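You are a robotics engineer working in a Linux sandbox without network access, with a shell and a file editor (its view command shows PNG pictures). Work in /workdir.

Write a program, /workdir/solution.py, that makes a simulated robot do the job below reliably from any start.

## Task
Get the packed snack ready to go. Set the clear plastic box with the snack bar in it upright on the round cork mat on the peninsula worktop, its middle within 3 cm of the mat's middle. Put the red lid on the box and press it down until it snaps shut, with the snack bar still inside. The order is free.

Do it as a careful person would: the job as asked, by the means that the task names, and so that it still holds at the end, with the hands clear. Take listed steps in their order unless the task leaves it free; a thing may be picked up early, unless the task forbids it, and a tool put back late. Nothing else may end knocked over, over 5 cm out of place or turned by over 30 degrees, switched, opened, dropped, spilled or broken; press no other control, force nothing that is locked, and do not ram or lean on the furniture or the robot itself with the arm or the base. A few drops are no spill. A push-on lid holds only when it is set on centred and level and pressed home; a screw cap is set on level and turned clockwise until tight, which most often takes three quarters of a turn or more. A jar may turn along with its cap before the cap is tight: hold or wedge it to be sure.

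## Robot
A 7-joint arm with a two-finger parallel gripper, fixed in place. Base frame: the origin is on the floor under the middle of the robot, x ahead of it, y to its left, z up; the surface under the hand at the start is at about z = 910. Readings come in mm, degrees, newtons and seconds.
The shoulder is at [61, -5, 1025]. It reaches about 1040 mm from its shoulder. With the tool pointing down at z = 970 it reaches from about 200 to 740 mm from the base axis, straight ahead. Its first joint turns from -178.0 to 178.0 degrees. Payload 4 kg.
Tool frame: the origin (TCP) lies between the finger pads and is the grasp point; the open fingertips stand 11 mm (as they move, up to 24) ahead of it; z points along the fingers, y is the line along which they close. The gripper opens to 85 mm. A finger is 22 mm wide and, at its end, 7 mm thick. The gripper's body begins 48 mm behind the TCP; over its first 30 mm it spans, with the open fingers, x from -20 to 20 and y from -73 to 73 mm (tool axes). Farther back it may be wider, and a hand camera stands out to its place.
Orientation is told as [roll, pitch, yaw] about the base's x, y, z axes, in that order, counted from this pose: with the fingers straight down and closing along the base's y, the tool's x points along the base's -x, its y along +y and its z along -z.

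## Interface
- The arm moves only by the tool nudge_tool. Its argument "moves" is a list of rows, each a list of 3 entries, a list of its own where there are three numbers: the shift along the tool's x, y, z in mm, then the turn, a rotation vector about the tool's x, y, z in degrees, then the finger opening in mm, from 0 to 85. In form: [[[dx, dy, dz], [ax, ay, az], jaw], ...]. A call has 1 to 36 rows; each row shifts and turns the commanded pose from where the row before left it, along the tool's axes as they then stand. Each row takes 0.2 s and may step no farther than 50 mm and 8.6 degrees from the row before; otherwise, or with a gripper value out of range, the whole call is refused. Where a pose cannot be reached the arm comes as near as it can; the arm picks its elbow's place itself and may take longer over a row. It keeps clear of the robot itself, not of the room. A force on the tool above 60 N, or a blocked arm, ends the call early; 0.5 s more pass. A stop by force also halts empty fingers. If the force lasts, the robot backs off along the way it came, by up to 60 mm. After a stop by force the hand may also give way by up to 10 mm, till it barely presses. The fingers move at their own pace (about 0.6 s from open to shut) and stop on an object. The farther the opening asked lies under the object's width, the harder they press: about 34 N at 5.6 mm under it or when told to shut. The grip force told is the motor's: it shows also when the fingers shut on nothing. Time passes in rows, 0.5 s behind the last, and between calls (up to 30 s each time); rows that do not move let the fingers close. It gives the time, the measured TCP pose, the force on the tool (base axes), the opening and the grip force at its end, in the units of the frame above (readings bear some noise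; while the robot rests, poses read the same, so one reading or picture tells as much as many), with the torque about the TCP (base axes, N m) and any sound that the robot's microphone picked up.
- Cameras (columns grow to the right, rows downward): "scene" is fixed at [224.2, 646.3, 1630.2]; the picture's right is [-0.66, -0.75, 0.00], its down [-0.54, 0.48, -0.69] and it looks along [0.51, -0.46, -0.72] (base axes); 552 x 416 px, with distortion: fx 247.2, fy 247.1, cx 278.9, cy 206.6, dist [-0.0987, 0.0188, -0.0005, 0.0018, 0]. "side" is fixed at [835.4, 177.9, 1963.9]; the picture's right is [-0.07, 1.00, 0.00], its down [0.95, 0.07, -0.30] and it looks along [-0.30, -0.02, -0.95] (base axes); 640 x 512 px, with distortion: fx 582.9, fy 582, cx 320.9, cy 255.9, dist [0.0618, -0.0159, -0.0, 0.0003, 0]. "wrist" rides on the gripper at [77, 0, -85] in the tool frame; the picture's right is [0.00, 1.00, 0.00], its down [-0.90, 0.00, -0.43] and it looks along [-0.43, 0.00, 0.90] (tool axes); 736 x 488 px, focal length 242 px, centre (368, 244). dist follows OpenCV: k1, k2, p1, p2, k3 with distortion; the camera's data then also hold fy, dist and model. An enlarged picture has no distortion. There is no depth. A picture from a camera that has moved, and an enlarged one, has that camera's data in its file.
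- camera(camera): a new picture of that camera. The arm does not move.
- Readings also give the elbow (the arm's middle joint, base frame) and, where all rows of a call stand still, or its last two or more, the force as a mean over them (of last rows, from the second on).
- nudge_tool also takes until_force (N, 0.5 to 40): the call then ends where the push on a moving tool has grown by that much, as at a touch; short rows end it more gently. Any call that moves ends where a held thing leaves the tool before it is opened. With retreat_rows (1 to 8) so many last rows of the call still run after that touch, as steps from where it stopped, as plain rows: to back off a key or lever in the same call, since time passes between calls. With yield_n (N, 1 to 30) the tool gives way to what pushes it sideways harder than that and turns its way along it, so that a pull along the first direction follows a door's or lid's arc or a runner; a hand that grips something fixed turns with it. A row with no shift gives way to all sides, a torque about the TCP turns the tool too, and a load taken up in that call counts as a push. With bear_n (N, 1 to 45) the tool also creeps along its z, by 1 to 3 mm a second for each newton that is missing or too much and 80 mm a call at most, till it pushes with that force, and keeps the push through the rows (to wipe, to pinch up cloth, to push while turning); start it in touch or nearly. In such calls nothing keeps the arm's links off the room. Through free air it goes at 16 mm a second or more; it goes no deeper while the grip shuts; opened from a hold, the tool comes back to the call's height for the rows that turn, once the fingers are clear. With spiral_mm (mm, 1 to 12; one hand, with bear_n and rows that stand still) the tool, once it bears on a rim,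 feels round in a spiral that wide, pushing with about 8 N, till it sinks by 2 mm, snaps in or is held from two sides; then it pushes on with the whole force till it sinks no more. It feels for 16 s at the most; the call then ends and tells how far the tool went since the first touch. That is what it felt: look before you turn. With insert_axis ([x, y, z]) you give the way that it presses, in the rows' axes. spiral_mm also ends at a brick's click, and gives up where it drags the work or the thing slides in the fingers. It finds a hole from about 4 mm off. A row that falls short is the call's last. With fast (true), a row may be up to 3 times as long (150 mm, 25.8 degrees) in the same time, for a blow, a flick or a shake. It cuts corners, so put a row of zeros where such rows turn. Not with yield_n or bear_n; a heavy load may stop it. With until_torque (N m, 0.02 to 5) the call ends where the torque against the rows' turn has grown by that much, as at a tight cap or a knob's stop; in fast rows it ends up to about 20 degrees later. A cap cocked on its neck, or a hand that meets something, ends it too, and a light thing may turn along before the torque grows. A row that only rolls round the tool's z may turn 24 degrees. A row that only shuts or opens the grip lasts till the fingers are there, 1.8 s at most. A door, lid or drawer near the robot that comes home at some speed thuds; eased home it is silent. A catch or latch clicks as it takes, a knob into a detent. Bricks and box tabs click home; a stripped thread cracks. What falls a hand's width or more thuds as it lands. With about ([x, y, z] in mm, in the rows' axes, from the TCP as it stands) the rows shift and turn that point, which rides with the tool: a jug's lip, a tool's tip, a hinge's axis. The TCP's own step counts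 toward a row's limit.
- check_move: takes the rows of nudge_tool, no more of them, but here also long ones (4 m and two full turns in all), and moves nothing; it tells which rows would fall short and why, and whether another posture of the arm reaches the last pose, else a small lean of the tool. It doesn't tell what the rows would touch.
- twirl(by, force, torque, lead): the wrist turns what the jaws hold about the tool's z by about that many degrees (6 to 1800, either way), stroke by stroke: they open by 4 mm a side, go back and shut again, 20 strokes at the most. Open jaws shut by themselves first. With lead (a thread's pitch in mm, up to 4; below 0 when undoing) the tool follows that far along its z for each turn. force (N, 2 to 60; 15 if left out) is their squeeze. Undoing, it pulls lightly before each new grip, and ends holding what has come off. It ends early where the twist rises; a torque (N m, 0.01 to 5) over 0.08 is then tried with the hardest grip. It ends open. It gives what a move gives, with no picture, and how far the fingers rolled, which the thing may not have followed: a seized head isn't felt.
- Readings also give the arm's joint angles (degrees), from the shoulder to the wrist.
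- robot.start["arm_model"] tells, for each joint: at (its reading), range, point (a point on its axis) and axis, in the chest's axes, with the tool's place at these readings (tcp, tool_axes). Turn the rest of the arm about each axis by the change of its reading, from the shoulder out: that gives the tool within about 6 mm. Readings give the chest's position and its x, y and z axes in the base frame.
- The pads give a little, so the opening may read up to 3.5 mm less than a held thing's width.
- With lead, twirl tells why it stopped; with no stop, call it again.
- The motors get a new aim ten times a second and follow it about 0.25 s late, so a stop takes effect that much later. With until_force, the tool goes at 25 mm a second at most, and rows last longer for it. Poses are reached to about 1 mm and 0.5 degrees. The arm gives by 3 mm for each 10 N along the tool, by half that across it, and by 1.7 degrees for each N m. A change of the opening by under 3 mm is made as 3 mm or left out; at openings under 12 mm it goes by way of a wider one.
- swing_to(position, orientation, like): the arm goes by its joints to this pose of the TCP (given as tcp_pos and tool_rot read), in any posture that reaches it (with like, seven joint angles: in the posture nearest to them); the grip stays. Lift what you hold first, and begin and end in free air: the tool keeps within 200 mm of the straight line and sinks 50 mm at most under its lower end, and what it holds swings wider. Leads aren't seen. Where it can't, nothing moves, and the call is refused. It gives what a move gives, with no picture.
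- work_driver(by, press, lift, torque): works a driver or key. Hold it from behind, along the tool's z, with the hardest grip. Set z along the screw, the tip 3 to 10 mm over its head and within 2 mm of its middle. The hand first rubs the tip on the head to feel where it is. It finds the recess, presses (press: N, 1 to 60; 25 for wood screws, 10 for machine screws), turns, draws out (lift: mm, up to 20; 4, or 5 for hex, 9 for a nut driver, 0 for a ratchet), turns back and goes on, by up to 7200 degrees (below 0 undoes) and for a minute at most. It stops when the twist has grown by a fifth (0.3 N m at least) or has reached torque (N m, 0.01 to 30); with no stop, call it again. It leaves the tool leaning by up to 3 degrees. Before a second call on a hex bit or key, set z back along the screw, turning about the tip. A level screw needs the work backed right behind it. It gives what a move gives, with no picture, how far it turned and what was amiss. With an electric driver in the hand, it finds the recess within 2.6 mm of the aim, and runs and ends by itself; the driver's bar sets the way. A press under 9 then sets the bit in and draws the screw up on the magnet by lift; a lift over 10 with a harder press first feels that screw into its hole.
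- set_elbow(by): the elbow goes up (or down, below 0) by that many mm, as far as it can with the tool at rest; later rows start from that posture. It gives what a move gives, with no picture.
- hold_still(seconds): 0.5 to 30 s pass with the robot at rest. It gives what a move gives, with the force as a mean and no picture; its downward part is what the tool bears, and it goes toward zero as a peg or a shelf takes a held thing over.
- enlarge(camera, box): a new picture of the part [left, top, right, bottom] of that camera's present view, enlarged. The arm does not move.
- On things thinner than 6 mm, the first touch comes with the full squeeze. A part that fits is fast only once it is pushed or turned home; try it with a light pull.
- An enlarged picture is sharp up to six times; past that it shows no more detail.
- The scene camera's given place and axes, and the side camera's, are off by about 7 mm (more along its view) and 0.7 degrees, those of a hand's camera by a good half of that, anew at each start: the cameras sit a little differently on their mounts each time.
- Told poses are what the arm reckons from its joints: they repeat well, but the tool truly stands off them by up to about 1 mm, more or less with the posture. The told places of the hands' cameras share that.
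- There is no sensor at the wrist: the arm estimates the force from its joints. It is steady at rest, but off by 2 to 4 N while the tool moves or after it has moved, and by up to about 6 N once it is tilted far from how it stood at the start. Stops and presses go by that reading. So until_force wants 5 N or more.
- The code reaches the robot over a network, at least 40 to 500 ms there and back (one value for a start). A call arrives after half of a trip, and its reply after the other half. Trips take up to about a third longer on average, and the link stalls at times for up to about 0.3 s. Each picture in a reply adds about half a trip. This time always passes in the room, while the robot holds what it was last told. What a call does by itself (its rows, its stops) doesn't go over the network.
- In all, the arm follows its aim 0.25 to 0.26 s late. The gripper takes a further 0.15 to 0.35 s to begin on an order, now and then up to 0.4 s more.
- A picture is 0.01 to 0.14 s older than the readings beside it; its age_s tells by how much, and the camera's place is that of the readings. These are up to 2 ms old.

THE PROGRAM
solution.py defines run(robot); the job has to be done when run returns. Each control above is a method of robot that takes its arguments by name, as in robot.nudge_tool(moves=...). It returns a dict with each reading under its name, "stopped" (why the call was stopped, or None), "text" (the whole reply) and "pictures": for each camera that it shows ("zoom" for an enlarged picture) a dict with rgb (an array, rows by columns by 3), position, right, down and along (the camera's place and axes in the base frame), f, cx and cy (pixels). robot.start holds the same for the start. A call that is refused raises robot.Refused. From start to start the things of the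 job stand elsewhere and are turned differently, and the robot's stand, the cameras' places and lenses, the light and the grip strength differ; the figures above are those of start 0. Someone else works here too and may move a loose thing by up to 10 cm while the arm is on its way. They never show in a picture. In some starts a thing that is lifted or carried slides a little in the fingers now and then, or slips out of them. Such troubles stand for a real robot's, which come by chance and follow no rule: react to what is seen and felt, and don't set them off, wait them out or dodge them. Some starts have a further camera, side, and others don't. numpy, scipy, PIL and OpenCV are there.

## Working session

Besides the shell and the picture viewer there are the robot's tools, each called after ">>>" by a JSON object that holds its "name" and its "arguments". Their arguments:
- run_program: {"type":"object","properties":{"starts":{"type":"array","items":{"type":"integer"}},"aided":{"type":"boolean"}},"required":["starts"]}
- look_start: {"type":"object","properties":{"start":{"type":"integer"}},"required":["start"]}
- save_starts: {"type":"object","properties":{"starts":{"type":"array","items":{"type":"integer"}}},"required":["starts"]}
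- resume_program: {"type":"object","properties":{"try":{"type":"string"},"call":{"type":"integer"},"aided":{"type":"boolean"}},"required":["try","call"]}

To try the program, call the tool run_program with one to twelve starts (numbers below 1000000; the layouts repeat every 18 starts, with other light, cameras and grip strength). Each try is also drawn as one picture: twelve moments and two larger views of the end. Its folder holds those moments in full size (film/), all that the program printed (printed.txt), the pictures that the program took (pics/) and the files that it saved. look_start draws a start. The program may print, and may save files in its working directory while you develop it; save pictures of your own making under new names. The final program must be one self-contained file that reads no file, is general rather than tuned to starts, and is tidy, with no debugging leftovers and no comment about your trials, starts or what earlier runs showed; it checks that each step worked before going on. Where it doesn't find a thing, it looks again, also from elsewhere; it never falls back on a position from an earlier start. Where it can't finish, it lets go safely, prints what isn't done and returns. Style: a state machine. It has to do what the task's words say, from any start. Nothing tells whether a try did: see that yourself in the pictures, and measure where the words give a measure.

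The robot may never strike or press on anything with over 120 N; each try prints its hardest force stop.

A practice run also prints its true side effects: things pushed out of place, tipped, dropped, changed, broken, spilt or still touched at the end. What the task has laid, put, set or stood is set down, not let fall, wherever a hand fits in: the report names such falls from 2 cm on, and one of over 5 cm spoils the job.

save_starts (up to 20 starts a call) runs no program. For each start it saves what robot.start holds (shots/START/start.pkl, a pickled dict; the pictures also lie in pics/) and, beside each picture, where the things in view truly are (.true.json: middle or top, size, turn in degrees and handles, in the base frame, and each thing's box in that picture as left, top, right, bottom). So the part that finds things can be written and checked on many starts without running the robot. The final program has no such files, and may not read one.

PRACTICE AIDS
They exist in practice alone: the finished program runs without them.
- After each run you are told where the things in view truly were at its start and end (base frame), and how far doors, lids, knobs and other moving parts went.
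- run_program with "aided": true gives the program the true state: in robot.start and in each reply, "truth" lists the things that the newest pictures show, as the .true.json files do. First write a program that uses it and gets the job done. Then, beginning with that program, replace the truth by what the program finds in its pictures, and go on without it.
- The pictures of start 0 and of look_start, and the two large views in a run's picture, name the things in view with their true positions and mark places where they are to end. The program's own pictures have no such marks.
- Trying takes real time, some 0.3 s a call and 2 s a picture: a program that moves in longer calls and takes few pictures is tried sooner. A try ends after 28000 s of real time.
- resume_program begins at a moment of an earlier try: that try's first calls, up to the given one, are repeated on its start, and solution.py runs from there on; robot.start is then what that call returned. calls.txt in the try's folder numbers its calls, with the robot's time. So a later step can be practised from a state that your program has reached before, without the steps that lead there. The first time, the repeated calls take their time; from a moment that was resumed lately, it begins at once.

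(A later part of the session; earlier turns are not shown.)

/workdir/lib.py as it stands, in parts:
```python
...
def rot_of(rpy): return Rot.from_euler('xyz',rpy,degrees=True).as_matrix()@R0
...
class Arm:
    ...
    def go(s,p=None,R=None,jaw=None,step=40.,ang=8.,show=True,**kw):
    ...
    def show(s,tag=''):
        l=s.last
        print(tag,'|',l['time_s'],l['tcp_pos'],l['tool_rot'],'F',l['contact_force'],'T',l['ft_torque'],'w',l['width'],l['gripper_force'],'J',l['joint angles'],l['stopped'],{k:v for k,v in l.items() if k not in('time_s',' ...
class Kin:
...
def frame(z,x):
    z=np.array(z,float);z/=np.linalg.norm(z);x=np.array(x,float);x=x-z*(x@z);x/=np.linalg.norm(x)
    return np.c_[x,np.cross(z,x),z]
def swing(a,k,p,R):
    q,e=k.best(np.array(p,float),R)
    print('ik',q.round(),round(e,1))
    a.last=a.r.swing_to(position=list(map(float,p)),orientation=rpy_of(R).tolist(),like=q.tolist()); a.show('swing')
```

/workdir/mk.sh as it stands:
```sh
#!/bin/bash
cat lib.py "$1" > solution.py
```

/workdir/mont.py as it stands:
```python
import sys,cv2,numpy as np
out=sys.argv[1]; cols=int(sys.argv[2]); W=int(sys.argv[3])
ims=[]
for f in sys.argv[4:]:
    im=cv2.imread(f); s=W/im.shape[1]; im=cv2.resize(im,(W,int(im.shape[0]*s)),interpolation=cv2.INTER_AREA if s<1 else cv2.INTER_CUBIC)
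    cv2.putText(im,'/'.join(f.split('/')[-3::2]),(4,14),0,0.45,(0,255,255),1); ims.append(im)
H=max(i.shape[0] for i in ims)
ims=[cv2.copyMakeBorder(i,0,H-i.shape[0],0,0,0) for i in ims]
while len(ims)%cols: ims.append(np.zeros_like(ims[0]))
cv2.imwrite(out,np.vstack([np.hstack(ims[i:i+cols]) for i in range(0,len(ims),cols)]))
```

```bash
cd /workdir; cat > e2.py <<'E'
def zoom_at(robot,cam,pic,P,half):
    d=np.array(P)-pic['position']; z=d@pic['along']
    u=pic['cx']+pic['f']*(d@pic['right'])/z; v=pic['cy']+pic['f']*(d@pic['down'])/z
    H,W=pic['rgb'].shape[:2]; hv=half*H/W
    u=np.clip(u,half,W-half); v=np.clip(v,hv,H-hv)
    return robot.enlarge(camera=cam,box=[int(u-half),int(v-hv),int(u+half),int(v+hv)])
def run(robot):
    a=Arm(robot); k=Kin(robot.start)
    lid=np.array([560,-147,928.]); box=np.array([560,473,940.])
    Rd=rot_of([0,0,180])
    swing(a,k,[500,-147,1100],Rd)
    a.go([460,-147,950],Rd,jaw=0); a.go(); a.go()
    def probe(x,y,z0):
        a.go([x,y,z0],Rd,show=False)
        a.go([x,y,z0-25],Rd,step=1.5,until_force=5,show=False)
        print('probe',x-560,y+147,a.last['stopped'],a.last['tcp_pos'],a.last['contact_force'])
        a.last=robot.hold_still(seconds=0.5); print('      ',a.last['tcp_pos'],a.last['contact_force'])
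        a.go([x,y,z0+5],Rd,show=False)
    probe(460,-147,945)
    a.go([460,-147,980],Rd)
    for dy in [0,-40,-55,-62,-68,-74,-80,-87]:
        probe(560,-147+dy,972)
    a.go([560,-200,1100],Rd,jaw=85)
    R=frame([1,0.45,-0.55],[0,0,-1])
    cam=np.array([335,-300,917.])
    p=cam-R@[77,0,-85]
    swing(a,k,p+[0,0,100],R)
    a.go(p,R)
    r=robot.camera(camera='wrist'); zoom_at(robot,'wrist',r['pictures']['wrist'],lid,110)
    a.go(p+[0,0,100],R)
    R=frame([1,-0.3,-0.55],[0,0,-1])
    cam=np.array([335,480,925.])
    p=cam-R@[77,0,-85]
    swing(a,k,p+[0,0,100],R)
    a.go(p,R)
    r=robot.camera(camera='wrist'); zoom_at(robot,'wrist',r['pictures']['wrist'],box,120)
E
./mk.sh e2.py
```

```text
(no output)
```

>>> {"name": "run_program", "arguments": {"starts": [0], "aided": true}}

```text
start 0: the program ran to its end; ended at 84 s after 51 calls; force stops 0; side effects: none; picture: runs/003_start0/film.png
truly, at the start (base frame, mm): food box middle [560.0, 473.0, 940.0], turned 90.0 degrees; round place mat middle [594.0, 120.0, 913.0], turned 141.0 degrees; lid middle [560.0, -147.0, 928.0], turned 90.0 degrees
truly, at the end (base frame, mm): food box middle [560.0, 473.0, 940.0], turned 90.0 degrees; round place mat middle [594.0, 120.0, 913.0], turned 141.0 degrees; snack bar middle [560.0, 473.0, 924.0], turned 90.0 degrees; apple middle [800.0, 513.0, 943.0], turned 90.0 degrees
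 along as the tool got [560.6, -209.4, 957.1] [-1.6, -2.0, 2.6]
       [560.6, -209.4, 957.1] [-1.7, -2.0, 2.4]
probe 0 -68 stopped in row 11: the force on the tool changed by as much as was asked; the commanded pose now lies on the row's line, as far along as the tool got [560.4, -215.7, 959.6] [-0.8, 1.4, 0.3]
       [560.5, -215.8, 959.7] [-0.9, 1.4, 0.3]
probe 0 -74 stopped in row 12: the force on the tool changed by as much as was asked; the commanded pose now lies on the row's line, as far along as the tool got [560.2, -220.5, 961.0] [-1.3, -0.3, 1.8]
       [560.2, -220.6, 961.0] [-1.4, -0.3, 2.0]
probe 0 -80 stopped in row 12: the force on the tool changed by as much as was asked; the commanded pose now lies on the row's line, as far along as the tool got [559.7, -226.9, 960.7] [-1.7, 0.9, -0.9]
       [559.8, -226.9, 960.7] [-1.7, 0.8, -1.2]
probe 0 -87 stopped in row 11: the force on the tool changed by as much as was asked; the commanded pose now lies on the row's line, as far along as the tool got [560.1, -234.4, 960.7] [-1.7, 0.2, 0.5]
       [560.1, -234.4, 960.7] [-1.9, 0.3, 1.4]
go [ 560. -200. 1100.] | 65.7 [559.6, -201.0, 1100.1] [-0.1, 0.1, 179.8] F [-0.7, 0.4, -1.8] T [-0.05, -0.16, 0.05] w 85.1 0.2 J [-21.0, 32.3, 2.3, 52.3, -1.4, 95.3, 22.7] None {"joints allow a turn about the tool's z of": [220.0, -170.0]} []
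ik [-72.  24.   0. 112. -67.  75. -46.] 0.0
swing | 70.8 [435.8, -255.4, 1047.0] [0.3, -63.2, 24.2] F [2.1, 0.3, -1.7] T [0.05, 0.03, 0.1] w 85.1 0.1 J [-70.5, 23.7, 1.5, 111.7, -66.9, 75.8, -46.1] None {} []
go [ 435.8 -254.7  947.7] | 72.1 [435.6, -254.1, 948.1] [-0.7, -63.5, 24.6] F [2.4, 1.0, -1.6] T [0.08, 0.12, 0.29] w 85.1 0.2 J [-70.9, 35.5, 1.1, 117.8, -73.0, 69.5, -28.0] None {"joints allow a turn about the tool's z of": [150.0, -210.0]} []
go [ 435.8 -254.7 1047.7] | 73.6 [436.3, -254.3, 1048.2] [0.2, -63.1, 24.3] F [0.3, 1.4, -3.5] T [0.08, -0.42, -0.15] w 85.1 0.1 J [-69.6, 23.4, 2.5, 111.8, -67.1, 76.1, -46.2] None {"joints allow a turn about the tool's z of": [130.0, -230.0]} []
ik [77. 39.  0. 80. 64. 80. 62.] 0.0
swing | 82.4 [441.3, 448.7, 1053.6] [0.2, -62.0, -16.9] F [-1.4, 0.9, -1.4] T [-0.22, -0.38, -0.11] w 85.1 0.0 J [77.3, 39.1, 0.3, 79.8, 63.4, 79.7, 62.4] None {} []
go [441.4 448.1 953.5] | 83.5 [441.8, 447.8, 953.1] [0.1, -62.6, -16.9] F [-0.6, 1.3, -0.4] T [-0.23, -0.2, 0.0] w 85.1 0.1 J [77.9, 47.4, 1.2, 85.4, 66.2, 73.9, 49.7] None {"joints allow a turn about the tool's z of": [250.0, -130.0]} []
```

```bash
cd /workdir; grep -A1 probe runs/003_start0/printed.txt | sed 's/stopped in row.*tool got//'; P=runs/003_start0/pics; ls $P;  python3 mont.py pics/a.png 2 900 $(ls $P/*_wrist.png $P/*zoom.png | grep -v 000_)
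```

```text
probe -100 0  [460.1, -147.4, 934.1] [-0.6, 1.1, 0.9]
       [460.1, -147.4, 934.1] [-0.6, 1.0, 0.3]
--
probe 0 0  [559.5, -146.2, 957.2] [-1.6, -0.2, -0.4]
       [559.5, -146.2, 957.2] [-1.6, -0.2, -0.7]
probe 0 -40  [560.1, -187.0, 957.2] [-2.6, -1.7, -0.2]
       [560.1, -187.0, 957.2] [-2.5, -1.8, -0.6]
probe 0 -55  [560.5, -202.4, 957.1] [-2.4, 0.3, 1.7]
       [560.5, -202.4, 957.1] [-2.3, 0.3, 1.3]
probe 0 -62  [560.6, -209.4, 957.1] [-1.6, -2.0, 2.6]
       [560.6, -209.4, 957.1] [-1.7, -2.0, 2.4]
probe 0 -68  [560.4, -215.7, 959.6] [-0.8, 1.4, 0.3]
       [560.5, -215.8, 959.7] [-0.9, 1.4, 0.3]
probe 0 -74  [560.2, -220.5, 961.0] [-1.3, -0.3, 1.8]
       [560.2, -220.6, 961.0] [-1.4, -0.3, 2.0]
probe 0 -80  [559.7, -226.9, 960.7] [-1.7, 0.9, -0.9]
       [559.8, -226.9, 960.7] [-1.7, 0.8, -1.2]
probe 0 -87  [560.1, -234.4, 960.7] [-1.7, 0.2, 0.5]
       [560.1, -234.4, 960.7] [-1.9, 0.3, 1.4]
000_scene.json
000_scene.png
000_side.json
000_side.png
000_wrist.json
000_wrist.png
056_wrist.json
056_wrist.png
057_zoom.json
057_zoom.png
062_wrist.json
062_wrist.png
063_zoom.json
063_zoom.png
```

View /workdir/pics/a.png

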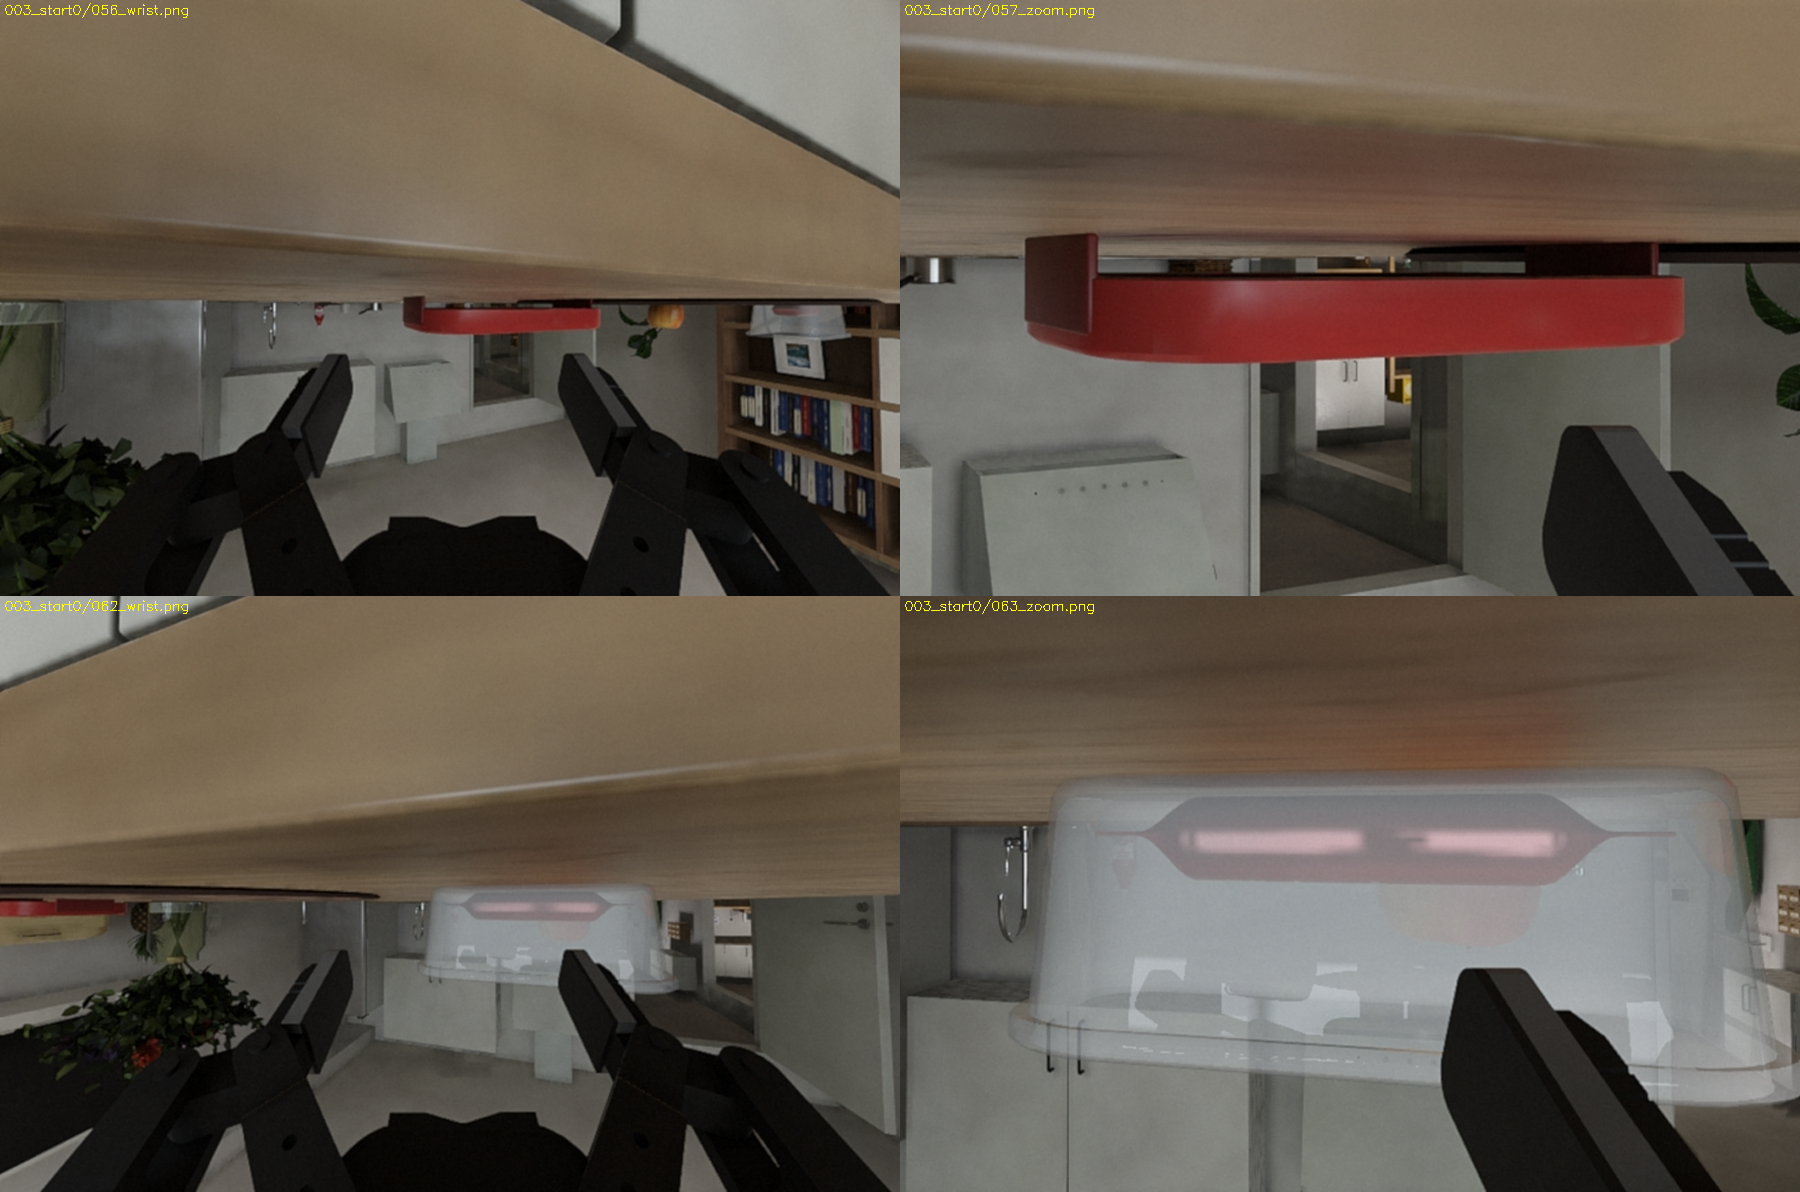

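```bash
cd /workdir; cat >> lib.py <<'E'
def zoom_at(robot,cam,pic,P,half):
    d=np.array(P)-pic['position']; z=d@pic['along']
    u=pic['cx']+pic['f']*(d@pic['right'])/z; v=pic['cy']+pic['f']*(d@pic['down'])/z
    H,W=pic['rgb'].shape[:2]; hv=half*H/W
    u=np.clip(u,half,W-half); v=np.clip(v,hv,H-hv)
    return robot.enlarge(camera=cam,box=[int(u-half),int(v-hv),int(u+half),int(v+hv)])
def truth(r,*names):
    for t in r.get('truth',[]):
        if not names or t['name'] in names: print('   TRUE',t['name'],t['centre'],t['yaw'],t['tilt'],t['foot_top_z'],t['size'])
def fine(a,p,R,n=3):
    for i in range(n):
        a.go(p,R,show=False)
        if np.linalg.norm(a.p-p)<0.3: break
    a.show(f'fine {i} {np.round(p,1)}')
E
cat > e3.py <<'E'
def run(robot):
    a=Arm(robot); k=Kin(robot.start)
    lid=np.array([560,-147,928.]); box=np.array([560,473,940.])
    Rd=rot_of([0,0,180])
    swing(a,k,[500,-147,1100],Rd)
    a.go([560,-200,980],Rd,jaw=0); a.go(); a.go()
    def probe(x,y,z0):
        a.go([x,y,z0],Rd,show=False);a.go([x,y,z0],Rd,show=False)
        a.go([x,y,z0-12],Rd,step=1.0,until_force=5,show=False)
        print('probe',np.round(a.p-[560,-147,934.1],1),a.last['contact_force'])
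        a.go([x,y,z0],Rd,show=False)
    for dy in [-60,-63,-64,-65,-66,-67,-68,-69,-70,-72,-85,-87,-89,-90,-91,-92,-93]:
        probe(560,-147+dy,965)
    a.go([560,-200,1050],Rd,jaw=30)
    R=rot_of([0,0,90])
    a.go([516,-147,1000],R)
    fine(a,np.array([516,-147,965]),R)
    fine(a,np.array([516,-147,957.8]),R)
    a.go(jaw=0);a.go();a.go()
    r=robot.camera(camera='wrist'); truth(r,'lid')
    a.go([516,-147,980],R,step=5)
    a.go([516,-147,1030],R,step=10)
    r=robot.camera(camera='wrist'); truth(r,'lid')
    zoom_at(robot,'scene',robot.start['pictures']['scene'],[540,-147,1010],40)
    a.last=robot.hold_still(seconds=10); a.show()
    r=robot.camera(camera='wrist'); truth(r,'lid')
E
./mk.sh e3.py
```

```text
(no output)
```

>>> {"name": "run_program", "arguments": {"starts": [0], "aided": true}}

```text
start 0: the program ran to its end; ended at 123 s after 90 calls; force stops 0; side effects: food box/cap is still touched; picture: runs/004_start0/film.png
truly, at the start (base frame, mm): food box middle [560.0, 473.0, 940.0], turned 90.0 degrees; round place mat middle [594.0, 120.0, 913.0], turned 141.0 degrees; lid middle [560.0, -147.0, 928.0], turned 90.0 degrees
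truly, at the end (base frame, mm): food box middle [560.0, 473.0, 940.0], turned 90.0 degrees; round place mat middle [594.0, 120.0, 913.0], turned 141.0 degrees; lid middle [559.0, -152.0, 999.0], turned 90.0 degrees
 [ 516. -147. 1000.] | 101.1 [515.6, -147.2, 1000.3] [0.0, -0.1, 89.7] F [-1.2, 0.1, -0.8] T [0.2, -0.15, 0.08] w 30.1 0.1 J [-5.0, 25.7, 20.3, 83.0, -9.2, 73.0, -64.1] None {"joints allow a turn about the tool's z of": [150.0, -300.0]} []
fine 2 [ 516 -147  965] | 103.3 [515.8, -147.6, 964.6] [0.1, -0.1, 89.8] F [-1.8, -0.9, -0.2] T [0.16, -0.15, 0.08] w 30.1 0.0 J [-5.2, 27.5, 19.9, 87.0, -9.9, 67.3, -63.3] None {"joints allow a turn about the tool's z of": [160.0, -300.0]} []
fine 2 [ 516.  -147.   957.8] | 105.6 [516.4, -147.3, 958.3] [0.1, 0.3, 90.2] F [-1.4, -0.7, -0.7] T [0.18, -0.13, 0.11] w 30.1 0.1 J [-4.9, 27.9, 19.9, 87.7, -9.7, 66.2, -63.3] None {"joints allow a turn about the tool's z of": [160.0, -300.0]} []
go [ 516.4 -147.3  958.3] | 106.9 [516.5, -147.0, 959.1] [-0.4, -0.1, 90.2] F [-2.0, -0.6, -0.1] T [0.13, -0.36, 0.06] w 12.1 33.4 J [-5.2, 27.6, 19.7, 88.0, -10.1, 65.8, -62.9] None {'mean force': [-1.91, -0.57, -1.11], "joints allow a turn about the tool's z of": [160.0, -300.0]} []
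go [ 516.5 -147.   959.1] | 107.7 [516.4, -146.9, 959.2] [-0.4, 0.0, 90.2] F [-2.3, -0.4, 0.5] T [0.16, -0.37, 0.11] w 12.1 34.1 J [-5.2, 27.6, 19.7, 88.0, -10.1, 65.8, -62.9] None {'mean force': [-2.12, -0.5, 0.1], "joints allow a turn about the tool's z of": [160.0, -300.0]} []
go [ 516.4 -146.9  959.2] | 108.4 [516.5, -147.0, 959.2] [-0.4, 0.0, 90.2] F [-2.2, -0.6, 0.5] T [-0.13, -0.34, 0.0] w 12.1 33.5 J [-5.2, 27.6, 19.8, 88.0, -10.1, 65.8, -62.9] None {'mean force': [-2.2, -0.46, 0.27], "joints allow a turn about the tool's z of": [160.0, -300.0]} []
   TRUE lid [560.0, -152.0, 928.0] 90.0 0 [920.0, 937.0] [170.0, 98.0, 17.0]
go [ 516. -147.  980.] | 110.1 [516.1, -146.6, 979.5] [0.1, 0.3, 89.6] F [-1.5, -0.6, -1.6] T [0.21, -0.22, -0.14] w 12.1 33.1 J [-4.6, 26.7, 20.3, 85.5, -9.2, 69.5, -64.2] None {"joints allow a turn about the tool's z of": [160.0, -300.0]} []
go [ 516. -147. 1030.] | 111.8 [516.0, -147.4, 1029.4] [0.1, -0.4, 90.2] F [-1.0, 0.6, -1.7] T [0.08, -0.12, -0.12] w 12.1 34.0 J [-5.2, 24.8, 20.5, 78.8, -9.0, 78.2, -64.0] None {"joints allow a turn about the tool's z of": [150.0, -300.0]} []
   TRUE lid [559.0, -152.0, 999.0] 90.0 1 [990.0, 1008.0] [170.0, 98.0, 17.0]
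 | 122.5 [516.0, -147.4, 1029.5] [0.2, -0.4, 90.2] F [-1.0, 0.5, -1.7] T [0.08, -0.11, -0.13] w 12.1 33.6 J [-5.2, 24.8, 20.5, 78.8, -8.9, 78.2, -64.0] None {'mean force': [-1.0, 0.59, -1.67]} []
   TRUE lid [559.0, -152.0, 999.0] 90.0 1 [990.0, 1008.0] [170.0, 98.0, 17.0]
```

```bash
cd /workdir; grep probe runs/004_start0/printed.txt; P=runs/004_start0/pics; python3 mont.py pics/a.png 2 800 $(ls $P/*_wrist.png $P/*zoom.png | grep -v 000_)
```

```text
probe [ -0.4 -60.4  23. ] [-3.5, 0.7, 3.7]
probe [ -0.5 -63.1  23. ] [-2.1, 0.4, -0.7]
probe [ -0.3 -63.5  23.1] [-1.6, 0.3, 0.6]
probe [ -0.4 -64.9  23.1] [-1.9, 0.6, 0.6]
probe [  0.5 -66.2  23. ] [-2.1, 1.3, -1.2]
probe [  0.4 -67.1  22.9] [-2.7, -0.2, 4.2]
probe [  0.  -68.5  23. ] [-2.9, 0.8, -0.7]
probe [  0.6 -68.4  23.2] [-0.3, -0.1, -0.9]
probe [  0.4 -69.5  23.2] [-2.5, 0.7, 0.1]
probe [  0.  -71.8  22.9] [-0.8, 0.2, 1.3]
probe [ -0.3 -84.9  26.7] [-1.9, 0.2, -1.1]
probe [  0.3 -87.   26.8] [-0.9, 1.0, -0.8]
probe [  0.2 -88.8  27. ] [-2.3, 1.9, 0.4]
probe [ -0.2 -89.5  26.9] [-1.8, 0.2, 0.1]
probe [ -0.2 -91.5  26.9] [-1.1, 0.9, 0.8]
probe [ -0.3 -92.2  26.6] [0.0, -0.7, 0.5]
probe [  0.6 -92.7  26.7] [-1.7, 0.4, 1.1]
```

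View /workdir/pics/a.png

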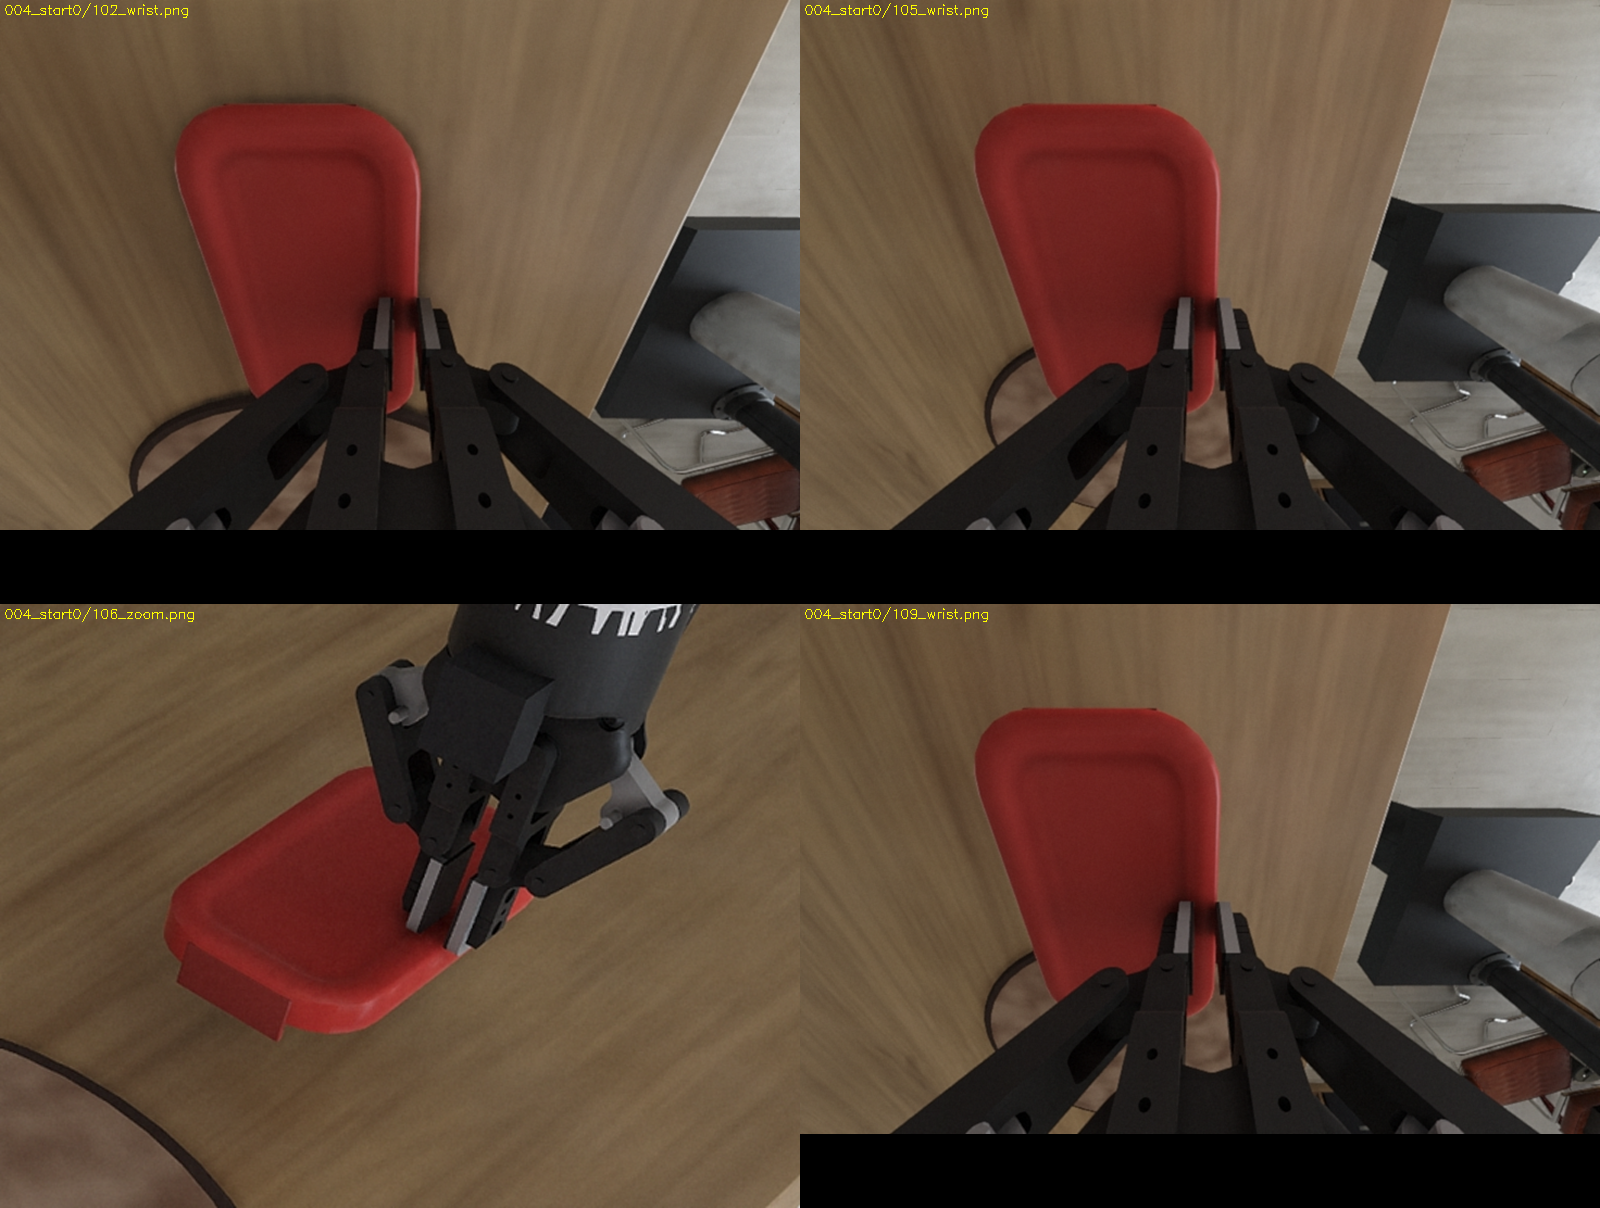

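```bash
cd /workdir; cat > e4.py <<'E'
def run(robot):
    a=Arm(robot); k=Kin(robot.start)
    sc=robot.start['pictures']['scene']
    R=rot_of([0,0,90])
    swing(a,k,[518,473,1080],R)
    r=robot.camera(camera='wrist'); truth(r,'food box')
    a.go([518,473,1010],R,jaw=34)
    r=robot.camera(camera='wrist')
    a.go([518,473,977],R,step=10)
    a.go(jaw=0);a.go()
    r=robot.camera(camera='wrist'); truth(r,'food box')
    a.go([518,473,1000],R,step=5)
    r=robot.camera(camera='wrist'); truth(r,'food box')
    zoom_at(robot,'scene',sc,[540,473,980],50)
    a.go([594-42,120,1000],R,step=20)
    r=robot.camera(camera='wrist'); truth(r,'food box')
    a.go([594-42,120,975],R,step=2,until_force=5)
    r=robot.camera(camera='wrist'); truth(r,'food box')
    a.go(jaw=34);a.go()
    a.go([594-42,120,1040],R,step=15)
    r=robot.camera(camera='wrist'); truth(r,'food box')
    box=np.array([t for t in r['truth'] if t['name']=='food box'][0]['centre'])
    a.go([517,-147,1040],R,jaw=30)
    r=robot.camera(camera='wrist')
    a.go([517,-147,970],R)
    fine(a,np.array([517,-147,957.8]),R,2)
    a.go(jaw=0);a.go()
    r=robot.camera(camera='wrist'); truth(r,'lid')
    g=a.p-[560,-147,0]
    a.go([517,-147,1040],R,step=10)
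    p=np.array([box[0]+g[0],box[1]+g[1],1040])
    a.go(p,R,step=20)
    r=robot.camera(camera='wrist'); truth(r,'lid','food box')
    p[2]=1028
    fine(a,p,R,2)
    r=robot.camera(camera='wrist'); truth(r,'lid','food box')
    p[2]=990
    a.go(p,R,step=1.5,until_force=5)
    r=robot.camera(camera='wrist'); truth(r,'lid','food box')
    zoom_at(robot,'scene',sc,[594,120,970],40)
    a.go(jaw=30);a.go()
    p[2]=1040
    a.go(p,R,step=10)
    r=robot.camera(camera='wrist'); truth(r,'lid','food box')
    zoom_at(robot,'scene',sc,[594,120,970],40)
    a.go([box[0],box[1],1020],R,jaw=0);a.go()
    a.go([box[0],box[1],985],R,step=1.5,until_force=5)
    for i in range(14):
        a.last=robot.nudge_tool(moves=[[[0,0,1.5],[0,0,0],0]]); a.show('push')
        if a.last['contact_force'][2]>45: break
    a.go([box[0],box[1],1060],R,jaw=0)
    r=robot.camera(camera='wrist'); truth(r,'lid','food box')
    zoom_at(robot,'scene',sc,[594,120,970],40)
E
sed -i "s/'J',l\['joint angles'\],l\['stopped'\]/(l['stopped'] or '')[:60]/; s/'truth','arm_model')},list(l.get('pictures',{})))/'truth','arm_model') and not k.startswith('joints allow')})/" lib.py
./mk.sh e4.py
```

```text
(no output)
```

>>> {"name": "run_program", "arguments": {"starts": [0], "aided": true}}

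```text
start 0: the program crashed; ended at 0 s after 1 calls; force stops 0; side effects: none; picture: runs/005_start0/film.png
truly, at the start (base frame, mm): food box middle [560.0, 473.0, 940.0], turned 90.0 degrees; round place mat middle [594.0, 120.0, 913.0], turned 141.0 degrees; lid middle [560.0, -147.0, 928.0], turned 90.0 degrees
truly, at the end (base frame, mm): food box middle [560.0, 473.0, 940.0], turned 90.0 degrees; round place mat middle [594.0, 120.0, 913.0], turned 141.0 degrees; lid middle [560.0, -147.0, 928.0], turned 90.0 degrees
ik [  45.   69.    4.    5.   -4.  114. -137.] 73.6
Traceback (most recent call last):
  File "solution.py", line 95, in run
    swing(a,k,[518,473,1080],R)
    ~~~~~^^^^^^^^^^^^^^^^^^^^^^
  File "solution.py", line 76, in swing
    a.last=a.r.swing_to(position=list(map(float,p)),orientation=rpy_of(R).tolist(),like=q.tolist()); a.show('swing')
           ~~~~~~~~~~~~^^^^^^^^^^^^^^^^^^^^^^^^^^^^^^^^^^^^^^^^^^^^^^^^^^^^^^^^^^^^^^^^^^^^^^^^^^^^
Refused: it found no way there; nothing moved
```

```bash
cd /workdir; cat > e4.py <<'E'
def run(robot):
    a=Arm(robot); k=Kin(robot.start)
    sc=robot.start['pictures']['scene']
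    R=rot_of([0,0,90])
    B=np.array([544.,310,0]); M=np.array([577.,0,0]); L=np.array([544.,-310,0])
    swing(a,k,B+[-42,0,1080],R)
    r=robot.camera(camera='wrist'); truth(r,'food box')
    a.go(B+[-42,0,1010],R,jaw=34)
    r=robot.camera(camera='wrist')
    a.go(B+[-42,0,977],R,step=10)
    a.go(jaw=0);a.go()
    r=robot.camera(camera='wrist'); truth(r,'food box')
    a.go(B+[-42,0,1000],R,step=5)
    r=robot.camera(camera='wrist'); truth(r,'food box')
    zoom_at(robot,'scene',sc,B+[-20,0,980],50)
    a.go(M+[-42,0,1000],R,step=20)
    r=robot.camera(camera='wrist'); truth(r,'food box')
    a.go(M+[-42,0,975],R,step=2,until_force=5)
    r=robot.camera(camera='wrist'); truth(r,'food box')
    a.go(jaw=34);a.go()
    a.go(M+[-42,0,1040],R,step=15)
    r=robot.camera(camera='wrist'); truth(r,'food box')
    box=np.array([t for t in r['truth'] if t['name']=='food box'][0]['centre'])
    a.go(L+[-43,0,1040],R,jaw=30)
    r=robot.camera(camera='wrist')
    a.go(L+[-43,0,970],R)
    fine(a,L+[-43,0,957.8],R,2)
    a.go(jaw=0);a.go()
    r=robot.camera(camera='wrist'); truth(r,'lid')
    g=a.p-L
    a.go(L+[-43,0,1040],R,step=10)
    p=np.array([box[0]+g[0],box[1]+g[1],1040])
    a.go(p,R,step=20)
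    r=robot.camera(camera='wrist'); truth(r,'lid','food box')
    p[2]=1028
    fine(a,p,R,2)
    r=robot.camera(camera='wrist'); truth(r,'lid','food box')
    p[2]=990
    a.go(p,R,step=1.5,until_force=5)
    r=robot.camera(camera='wrist'); truth(r,'lid','food box')
    zoom_at(robot,'scene',sc,M+[0,0,970],40)
    a.go(jaw=30);a.go()
    p[2]=1040
    a.go(p,R,step=10)
    r=robot.camera(camera='wrist'); truth(r,'lid','food box')
    zoom_at(robot,'scene',sc,M+[0,0,970],40)
    a.go([box[0],box[1],1020],R,jaw=0);a.go()
    a.go([box[0],box[1],985],R,step=1.5,until_force=5)
    for i in range(14):
        a.last=robot.nudge_tool(moves=[[[0,0,1.5],[0,0,0],0]]); a.show('push')
        if a.last['contact_force'][2]>45: break
    a.go([box[0],box[1],1060],R,jaw=0)
    r=robot.camera(camera='wrist'); truth(r,'lid','food box')
    zoom_at(robot,'scene',sc,M+[0,0,970],40)
E
./mk.sh e4.py
```

```text
(no output)
```

>>> {"name": "run_program", "arguments": {"starts": [2], "aided": true}}

```text
start 2: the program ran to its end; ended at 68 s after 61 calls; force stops 0; side effects: none; picture: runs/006_start2/film.png
truly, at the start (base frame, mm): food box middle [544.0, 310.0, 940.0], turned 90.0 degrees; round place mat middle [577.0, 0.0, 913.0], turned 168.0 degrees; snack bar middle [544.0, 310.0, 924.0], turned 90.0 degrees
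truly, at the end (base frame, mm): food box middle [574.0, -1.0, 946.0], turned 90.0 degrees; round place mat middle [577.0, 0.0, 913.0], turned 168.0 degrees; lid middle [574.0, -1.0, 975.0], turned 90.0 degrees; snack bar middle [574.0, -1.0, 930.0], turned 90.0 degrees; apple middle [784.0, 350.0, 943.0], turned 90.0 degrees
go [ 5.74e+02 -1.00e+00  1.02e+03] | 52.1 [575.2, -0.9, 1020.2] [-0.2, -0.1, 89.7] F [-1.3, -0.1, 0.2] T [-0.11, -0.16, 0.21] w 0.0 28.5  {}
go [ 5.7520e+02 -9.0000e-01  1.0202e+03] | 52.9 [574.7, -0.8, 1019.9] [-0.3, -0.1, 89.7] F [-1.1, 0.2, 0.0] T [-0.14, -0.13, 0.18] w 0.0 28.5  {'mean force': [-1.08, 0.12, 0.04]}
go [574.  -1. 985.] | 56.2 [575.2, -0.6, 1005.0] [-0.3, 0.0, 90.1] F [-0.7, 0.2, 1.6] T [-0.11, -0.08, 0.16] w 0.0 25.9 stopped in row 14: the force on the tool changed by as much  {'stopped in row 14': "the force on the tool changed by as much as was asked; the commanded pose now lies on the row's line, as far along as the tool got"}
push | 56.9 [574.9, -0.7, 1004.9] [-0.5, 0.0, 90.1] F [0.0, 0.8, 4.0] T [-0.08, -0.09, 0.17] w 0.0 26.3  {}
push | 57.7 [575.1, -0.8, 1004.8] [-0.4, 0.0, 90.0] F [-1.1, 0.2, 5.8] T [-0.06, -0.05, 0.16] w 0.0 25.4  {}
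push | 58.4 [575.3, -0.8, 1004.7] [-0.5, 0.0, 90.0] F [-1.4, 0.2, 7.3] T [-0.09, -0.05, 0.16] w 0.0 26.0  {}
push | 59.1 [575.4, -0.9, 1004.6] [-0.7, 0.0, 90.1] F [-0.9, 0.7, 10.2] T [-0.07, -0.07, 0.16] w 0.0 26.0  {}
push | 59.9 [575.4, -1.0, 1004.5] [-0.7, 0.0, 90.1] F [-1.0, 0.8, 11.9] T [-0.07, -0.05, 0.15] w 0.0 25.4  {}
push | 60.6 [575.4, -1.1, 1004.3] [-0.8, 0.0, 90.1] F [-1.7, 0.8, 14.8] T [-0.07, -0.05, 0.18] w 0.0 25.6  {}
push | 61.4 [575.5, -1.1, 1004.2] [-0.9, 0.0, 90.1] F [-2.0, 0.8, 16.3] T [-0.07, -0.02, 0.19] w 0.0 25.8  {}
push | 62.1 [575.6, -1.1, 1004.1] [-0.9, -0.1, 90.1] F [-2.2, 0.8, 17.7] T [-0.06, -0.01, 0.18] w 0.0 25.8  {}
push | 62.9 [575.1, -0.8, 1003.1] [-1.0, 0.0, 90.1] F [-2.7, 0.6, 19.2] T [-0.07, -0.05, 0.21] w 0.0 26.3  {'heard': 'snap'}
push | 63.6 [575.2, -0.8, 1003.1] [-1.0, 0.0, 90.1] F [-3.2, 0.8, 20.9] T [-0.08, -0.04, 0.2] w 0.0 26.2  {}
push | 64.4 [575.3, -0.9, 1003.0] [-1.1, -0.1, 90.1] F [-3.9, 0.8, 23.9] T [-0.08, -0.01, 0.19] w 0.0 25.9  {}
push | 65.1 [575.5, -0.9, 1003.0] [-1.1, -0.1, 90.1] F [-4.2, 0.8, 25.4] T [-0.07, 0.01, 0.19] w 0.0 26.3  {}
push | 65.9 [576.0, -1.1, 1002.9] [-1.2, -0.1, 90.1] F [-5.0, 0.9, 28.5] T [-0.07, 0.04, 0.19] w 0.0 25.5  {}
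push | 66.6 [576.1, -1.1, 1002.9] [-1.3, 0.0, 90.1] F [-4.8, -0.1, 29.9] T [-0.1, 0.02, 0.21] w 0.0 25.7  {}
go [ 5.74e+02 -1.00e+00  1.06e+03] | 67.5 [573.4, -1.1, 1041.3] [1.1, -0.1, 90.1] F [0.1, -0.9, 0.4] T [0.06, 0.09, 0.15] w 0.0 28.9  {}
   TRUE food box [574.0, -1.0, 946.0] 90.0 0 [916.0, 977.0] [162.0, 90.0, 61.0]
   TRUE lid [574.0, -1.0, 975.0] 90.0 0 [967.0, 984.0] [170.0, 98.0, 17.0]
```

```bash
cd /workdir; D=$(ls -d runs/*|tail -1); cat $D/printed.txt | sed 's/T \[[^]]*\]//'; P=$D/pics; python3 mont.py pics/a.png 4 480 $(ls $P/*_wrist.png $P/*zoom.png | grep -v 000_)
```

```text
ik [  35.   32.    0.   56.   -0.   92. -125.] 0.0
swing | 14.2 [502.3, 309.6, 1079.9] [0.0, 0.0, 90.1] F [-0.6, -0.1, 0.4]  w 85.1 0.1  {}
   TRUE food box [544.0, 310.0, 940.0] 90.0 0 [910.0, 971.0] [162.0, 90.0, 61.0]
go [ 502.  310. 1010.] | 15.7 [501.7, 310.5, 1009.9] [0.2, 0.2, 90.1] F [-1.0, -0.8, 0.1]  w 34.4 0.0  {}
go [502. 310. 977.] | 17.2 [501.7, 310.2, 977.0] [-0.2, -0.1, 90.1] F [-0.3, -0.2, 0.7]  w 34.4 0.0  {}
go [501.7 310.2 977. ] | 18.5 [502.3, 310.3, 978.3] [-0.8, -0.1, 90.0] F [0.5, 0.0, 2.5]  w 8.1 36.0  {'mean force': [-0.03, -0.09, 1.52]}
go [502.3 310.3 978.3] | 19.3 [502.3, 310.3, 978.3] [-0.8, -0.1, 90.0] F [0.6, 0.1, 2.8]  w 8.1 35.7  {'mean force': [0.55, 0.12, 2.79]}
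   TRUE food box [543.0, 310.0, 941.0] 90.0 1 [910.0, 972.0] [162.0, 90.0, 61.0]
go [ 502.  310. 1000.] | 20.9 [501.9, 309.9, 998.8] [0.5, -0.1, 89.6] F [-1.1, 1.0, -1.3]  w 7.0 35.8  {}
   TRUE food box [540.0, 310.0, 957.0] 90.0 7 [921.0, 992.0] [162.0, 90.0, 61.0]
go [ 535.    0. 1000.] | 24.8 [536.3, -1.4, 999.9] [0.3, 0.1, 90.1] F [-1.5, 0.4, -1.9]  w 7.0 35.6  {}
   TRUE food box [575.0, -2.0, 958.0] 90.0 7 [922.0, 994.0] [162.0, 90.0, 61.0]
go [535.   0. 975.] | 27.0 [536.1, -0.2, 990.6] [-0.5, -0.1, 90.0] F [-1.0, 0.8, -1.1]  w 7.0 36.3 stopped in row 8: the force on the tool changed by as much a {'stopped in row 8': "the force on the tool changed by as much as was asked; the commanded pose now lies on the row's line, as far along as the tool got"}
   TRUE food box [575.0, 0.0, 950.0] 90.0 5 [915.0, 984.0] [162.0, 90.0, 61.0]
go [ 5.361e+02 -2.000e-01  9.906e+02] | 28.2 [536.3, -0.2, 990.5] [-0.1, 0.2, 90.0] F [-1.0, 0.6, -0.3]  w 34.0 0.0  {'mean force': [-0.95, 0.55, -0.45]}
go [ 5.363e+02 -2.000e-01  9.905e+02] | 28.9 [536.3, -0.2, 990.5] [-0.1, 0.2, 90.0] F [-1.0, 0.5, -0.3]  w 34.0 0.1  {'mean force': [-0.96, 0.54, -0.27]}
go [ 535.    0. 1040.] | 30.3 [534.9, -0.4, 1040.7] [0.0, -0.2, 90.1] F [-0.1, -0.3, -0.1]  w 34.0 0.1  {}
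   TRUE food box [574.0, -1.0, 946.0] 90.0 0 [916.0, 977.0] [162.0, 90.0, 61.0]
go [ 501. -310. 1040.] | 32.5 [500.3, -310.2, 1038.6] [0.1, -0.5, 90.1] F [-1.0, -0.6, -0.8]  w 30.0 0.1  {}
go [ 501. -310.  970.] | 33.5 [501.2, -310.1, 970.2] [-0.2, 0.2, 90.0] F [-1.1, 1.0, 0.5]  w 30.0 0.1  {}
fine 1 [ 501.  -310.   957.8] | 35.0 [501.5, -310.2, 958.0] [0.5, 0.2, 90.0] F [-0.2, 1.2, 0.8]  w 30.0 0.0  {}
go [ 501.5 -310.2  958. ] | 36.2 [501.4, -310.2, 958.1] [0.5, 0.2, 90.0] F [-0.2, 1.2, 0.8]  w 11.8 36.1  {'mean force': [-0.25, 1.15, 0.87]}
go [ 501.4 -310.2  958.1] | 36.9 [501.5, -310.3, 958.1] [0.5, 0.2, 90.0] F [0.0, 1.1, 0.9]  w 11.8 35.6  {'mean force': [-0.21, 1.13, 1.03]}
   TRUE lid [544.0, -310.0, 928.0] 90.0 0 [920.0, 937.0] [170.0, 98.0, 17.0]
go [ 501. -310. 1040.] | 39.3 [499.9, -310.6, 1040.7] [-0.3, -0.4, 90.0] F [-1.1, 0.5, -1.6]  w 11.8 35.8  {}
go [ 531.5   -1.3 1040. ] | 43.1 [532.5, -1.6, 1037.8] [0.2, 0.1, 90.0] F [-0.4, -0.6, -0.1]  w 11.8 35.8  {}
   TRUE food box [574.0, -1.0, 946.0] 90.0 0 [916.0, 977.0] [162.0, 90.0, 61.0]
   TRUE lid [575.0, -1.0, 1008.0] 90.0 0 [999.0, 1017.0] [170.0, 98.0, 17.0]
fine 1 [ 531.5   -1.3 1028. ] | 44.6 [532.1, -1.5, 1028.3] [-0.2, -0.3, 90.0] F [-0.7, -0.6, 0.9]  w 11.8 36.1  {}
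   TRUE food box [574.0, -1.0, 946.0] 90.0 0 [916.0, 977.0] [162.0, 90.0, 61.0]
   TRUE lid [575.0, -1.0, 999.0] 90.0 1 [989.0, 1009.0] [170.0, 98.0, 17.0]
go [531.5  -1.3 990. ] | 47.8 [531.4, -1.7, 1013.7] [-0.1, -0.1, 89.7] F [-0.9, -1.3, 1.4]  w 11.8 35.8 stopped in row 13: the force on the tool changed by as much  {'stopped in row 13': "the force on the tool changed by as much as was asked; the commanded pose now lies on the row's line, as far along as the tool got"}
   TRUE food box [574.0, -1.0, 946.0] 90.0 0 [916.0, 977.0] [162.0, 90.0, 61.0]
   TRUE lid [574.0, -1.0, 984.0] 90.0 1 [974.0, 994.0] [170.0, 98.0, 17.0]
go [ 531.4   -1.7 1013.7] | 49.1 [531.4, -1.7, 1014.0] [-0.1, -0.1, 89.7] F [-0.8, -1.4, 1.7]  w 30.0 0.0  {'mean force': [-0.82, -1.46, 1.61]}
go [ 531.4   -1.7 1014. ] | 49.9 [531.4, -1.7, 1014.0] [-0.1, -0.1, 89.7] F [-0.8, -1.5, 1.6]  w 30.0 0.1  {'mean force': [-0.84, -1.46, 1.71]}
go [ 531.5   -1.3 1040. ] | 51.0 [531.1, -1.3, 1040.1] [0.2, 0.1, 90.2] F [-0.4, -1.0, 0.2]  w 30.0 0.0  {}
   TRUE food box [574.0, -1.0, 946.0] 90.0 0 [916.0, 977.0] [162.0, 90.0, 61.0]
   TRUE lid [574.0, -1.0, 977.0] 90.0 0 [968.0, 985.0] [170.0, 98.0, 17.0]
go [ 5.74e+02 -1.00e+00  1.02e+03] | 52.1 [575.2, -0.9, 1020.2] [-0.2, -0.1, 89.7] F [-1.3, -0.1, 0.2]  w 0.0 28.5  {}
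go [ 5.7520e+02 -9.0000e-01  1.0202e+03] | 52.9 [574.7, -0.8, 1019.9] [-0.3, -0.1, 89.7] F [-1.1, 0.2, 0.0]  w 0.0 28.5  {'mean force': [-1.08, 0.12, 0.04]}
go [574.  -1. 985.] | 56.2 [575.2, -0.6, 1005.0] [-0.3, 0.0, 90.1] F [-0.7, 0.2, 1.6]  w 0.0 25.9 stopped in row 14: the force on the tool changed by as much  {'stopped in row 14': "the force on the tool changed by as much as was asked; the commanded pose now lies on the row's line, as far along as the tool got"}
push | 56.9 [574.9, -0.7, 1004.9] [-0.5, 0.0, 90.1] F [0.0, 0.8, 4.0]  w 0.0 26.3  {}
push | 57.7 [575.1, -0.8, 1004.8] [-0.4, 0.0, 90.0] F [-1.1, 0.2, 5.8]  w 0.0 25.4  {}
push | 58.4 [575.3, -0.8, 1004.7] [-0.5, 0.0, 90.0] F [-1.4, 0.2, 7.3]  w 0.0 26.0  {}
push | 59.1 [575.4, -0.9, 1004.6] [-0.7, 0.0, 90.1] F [-0.9, 0.7, 10.2]  w 0.0 26.0  {}
push | 59.9 [575.4, -1.0, 1004.5] [-0.7, 0.0, 90.1] F [-1.0, 0.8, 11.9]  w 0.0 25.4  {}
push | 60.6 [575.4, -1.1, 1004.3] [-0.8, 0.0, 90.1] F [-1.7, 0.8, 14.8]  w 0.0 25.6  {}
push | 61.4 [575.5, -1.1, 1004.2] [-0.9, 0.0, 90.1] F [-2.0, 0.8, 16.3]  w 0.0 25.8  {}
push | 62.1 [575.6, -1.1, 1004.1] [-0.9, -0.1, 90.1] F [-2.2, 0.8, 17.7]  w 0.0 25.8  {}
push | 62.9 [575.1, -0.8, 1003.1] [-1.0, 0.0, 90.1] F [-2.7, 0.6, 19.2]  w 0.0 26.3  {'heard': 'snap'}
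push | 63.6 [575.2, -0.8, 1003.1] [-1.0, 0.0, 90.1] F [-3.2, 0.8, 20.9]  w 0.0 26.2  {}
push | 64.4 [575.3, -0.9, 1003.0] [-1.1, -0.1, 90.1] F [-3.9, 0.8, 23.9]  w 0.0 25.9  {}
push | 65.1 [575.5, -0.9, 1003.0] [-1.1, -0.1, 90.1] F [-4.2, 0.8, 25.4]  w 0.0 26.3  {}
push | 65.9 [576.0, -1.1, 1002.9] [-1.2, -0.1, 90.1] F [-5.0, 0.9, 28.5]  w 0.0 25.5  {}
push | 66.6 [576.1, -1.1, 1002.9] [-1.3, 0.0, 90.1] F [-4.8, -0.1, 29.9]  w 0.0 25.7  {}
go [ 5.74e+02 -1.00e+00  1.06e+03] | 67.5 [573.4, -1.1, 1041.3] [1.1, -0.1, 90.1] F [0.1, -0.9, 0.4]  w 0.0 28.9  {}
   TRUE food box [574.0, -1.0, 946.0] 90.0 0 [916.0, 977.0] [162.0, 90.0, 61.0]
   TRUE lid [574.0, -1.0, 975.0] 90.0 0 [967.0, 984.0] [170.0, 98.0, 17.0]
```

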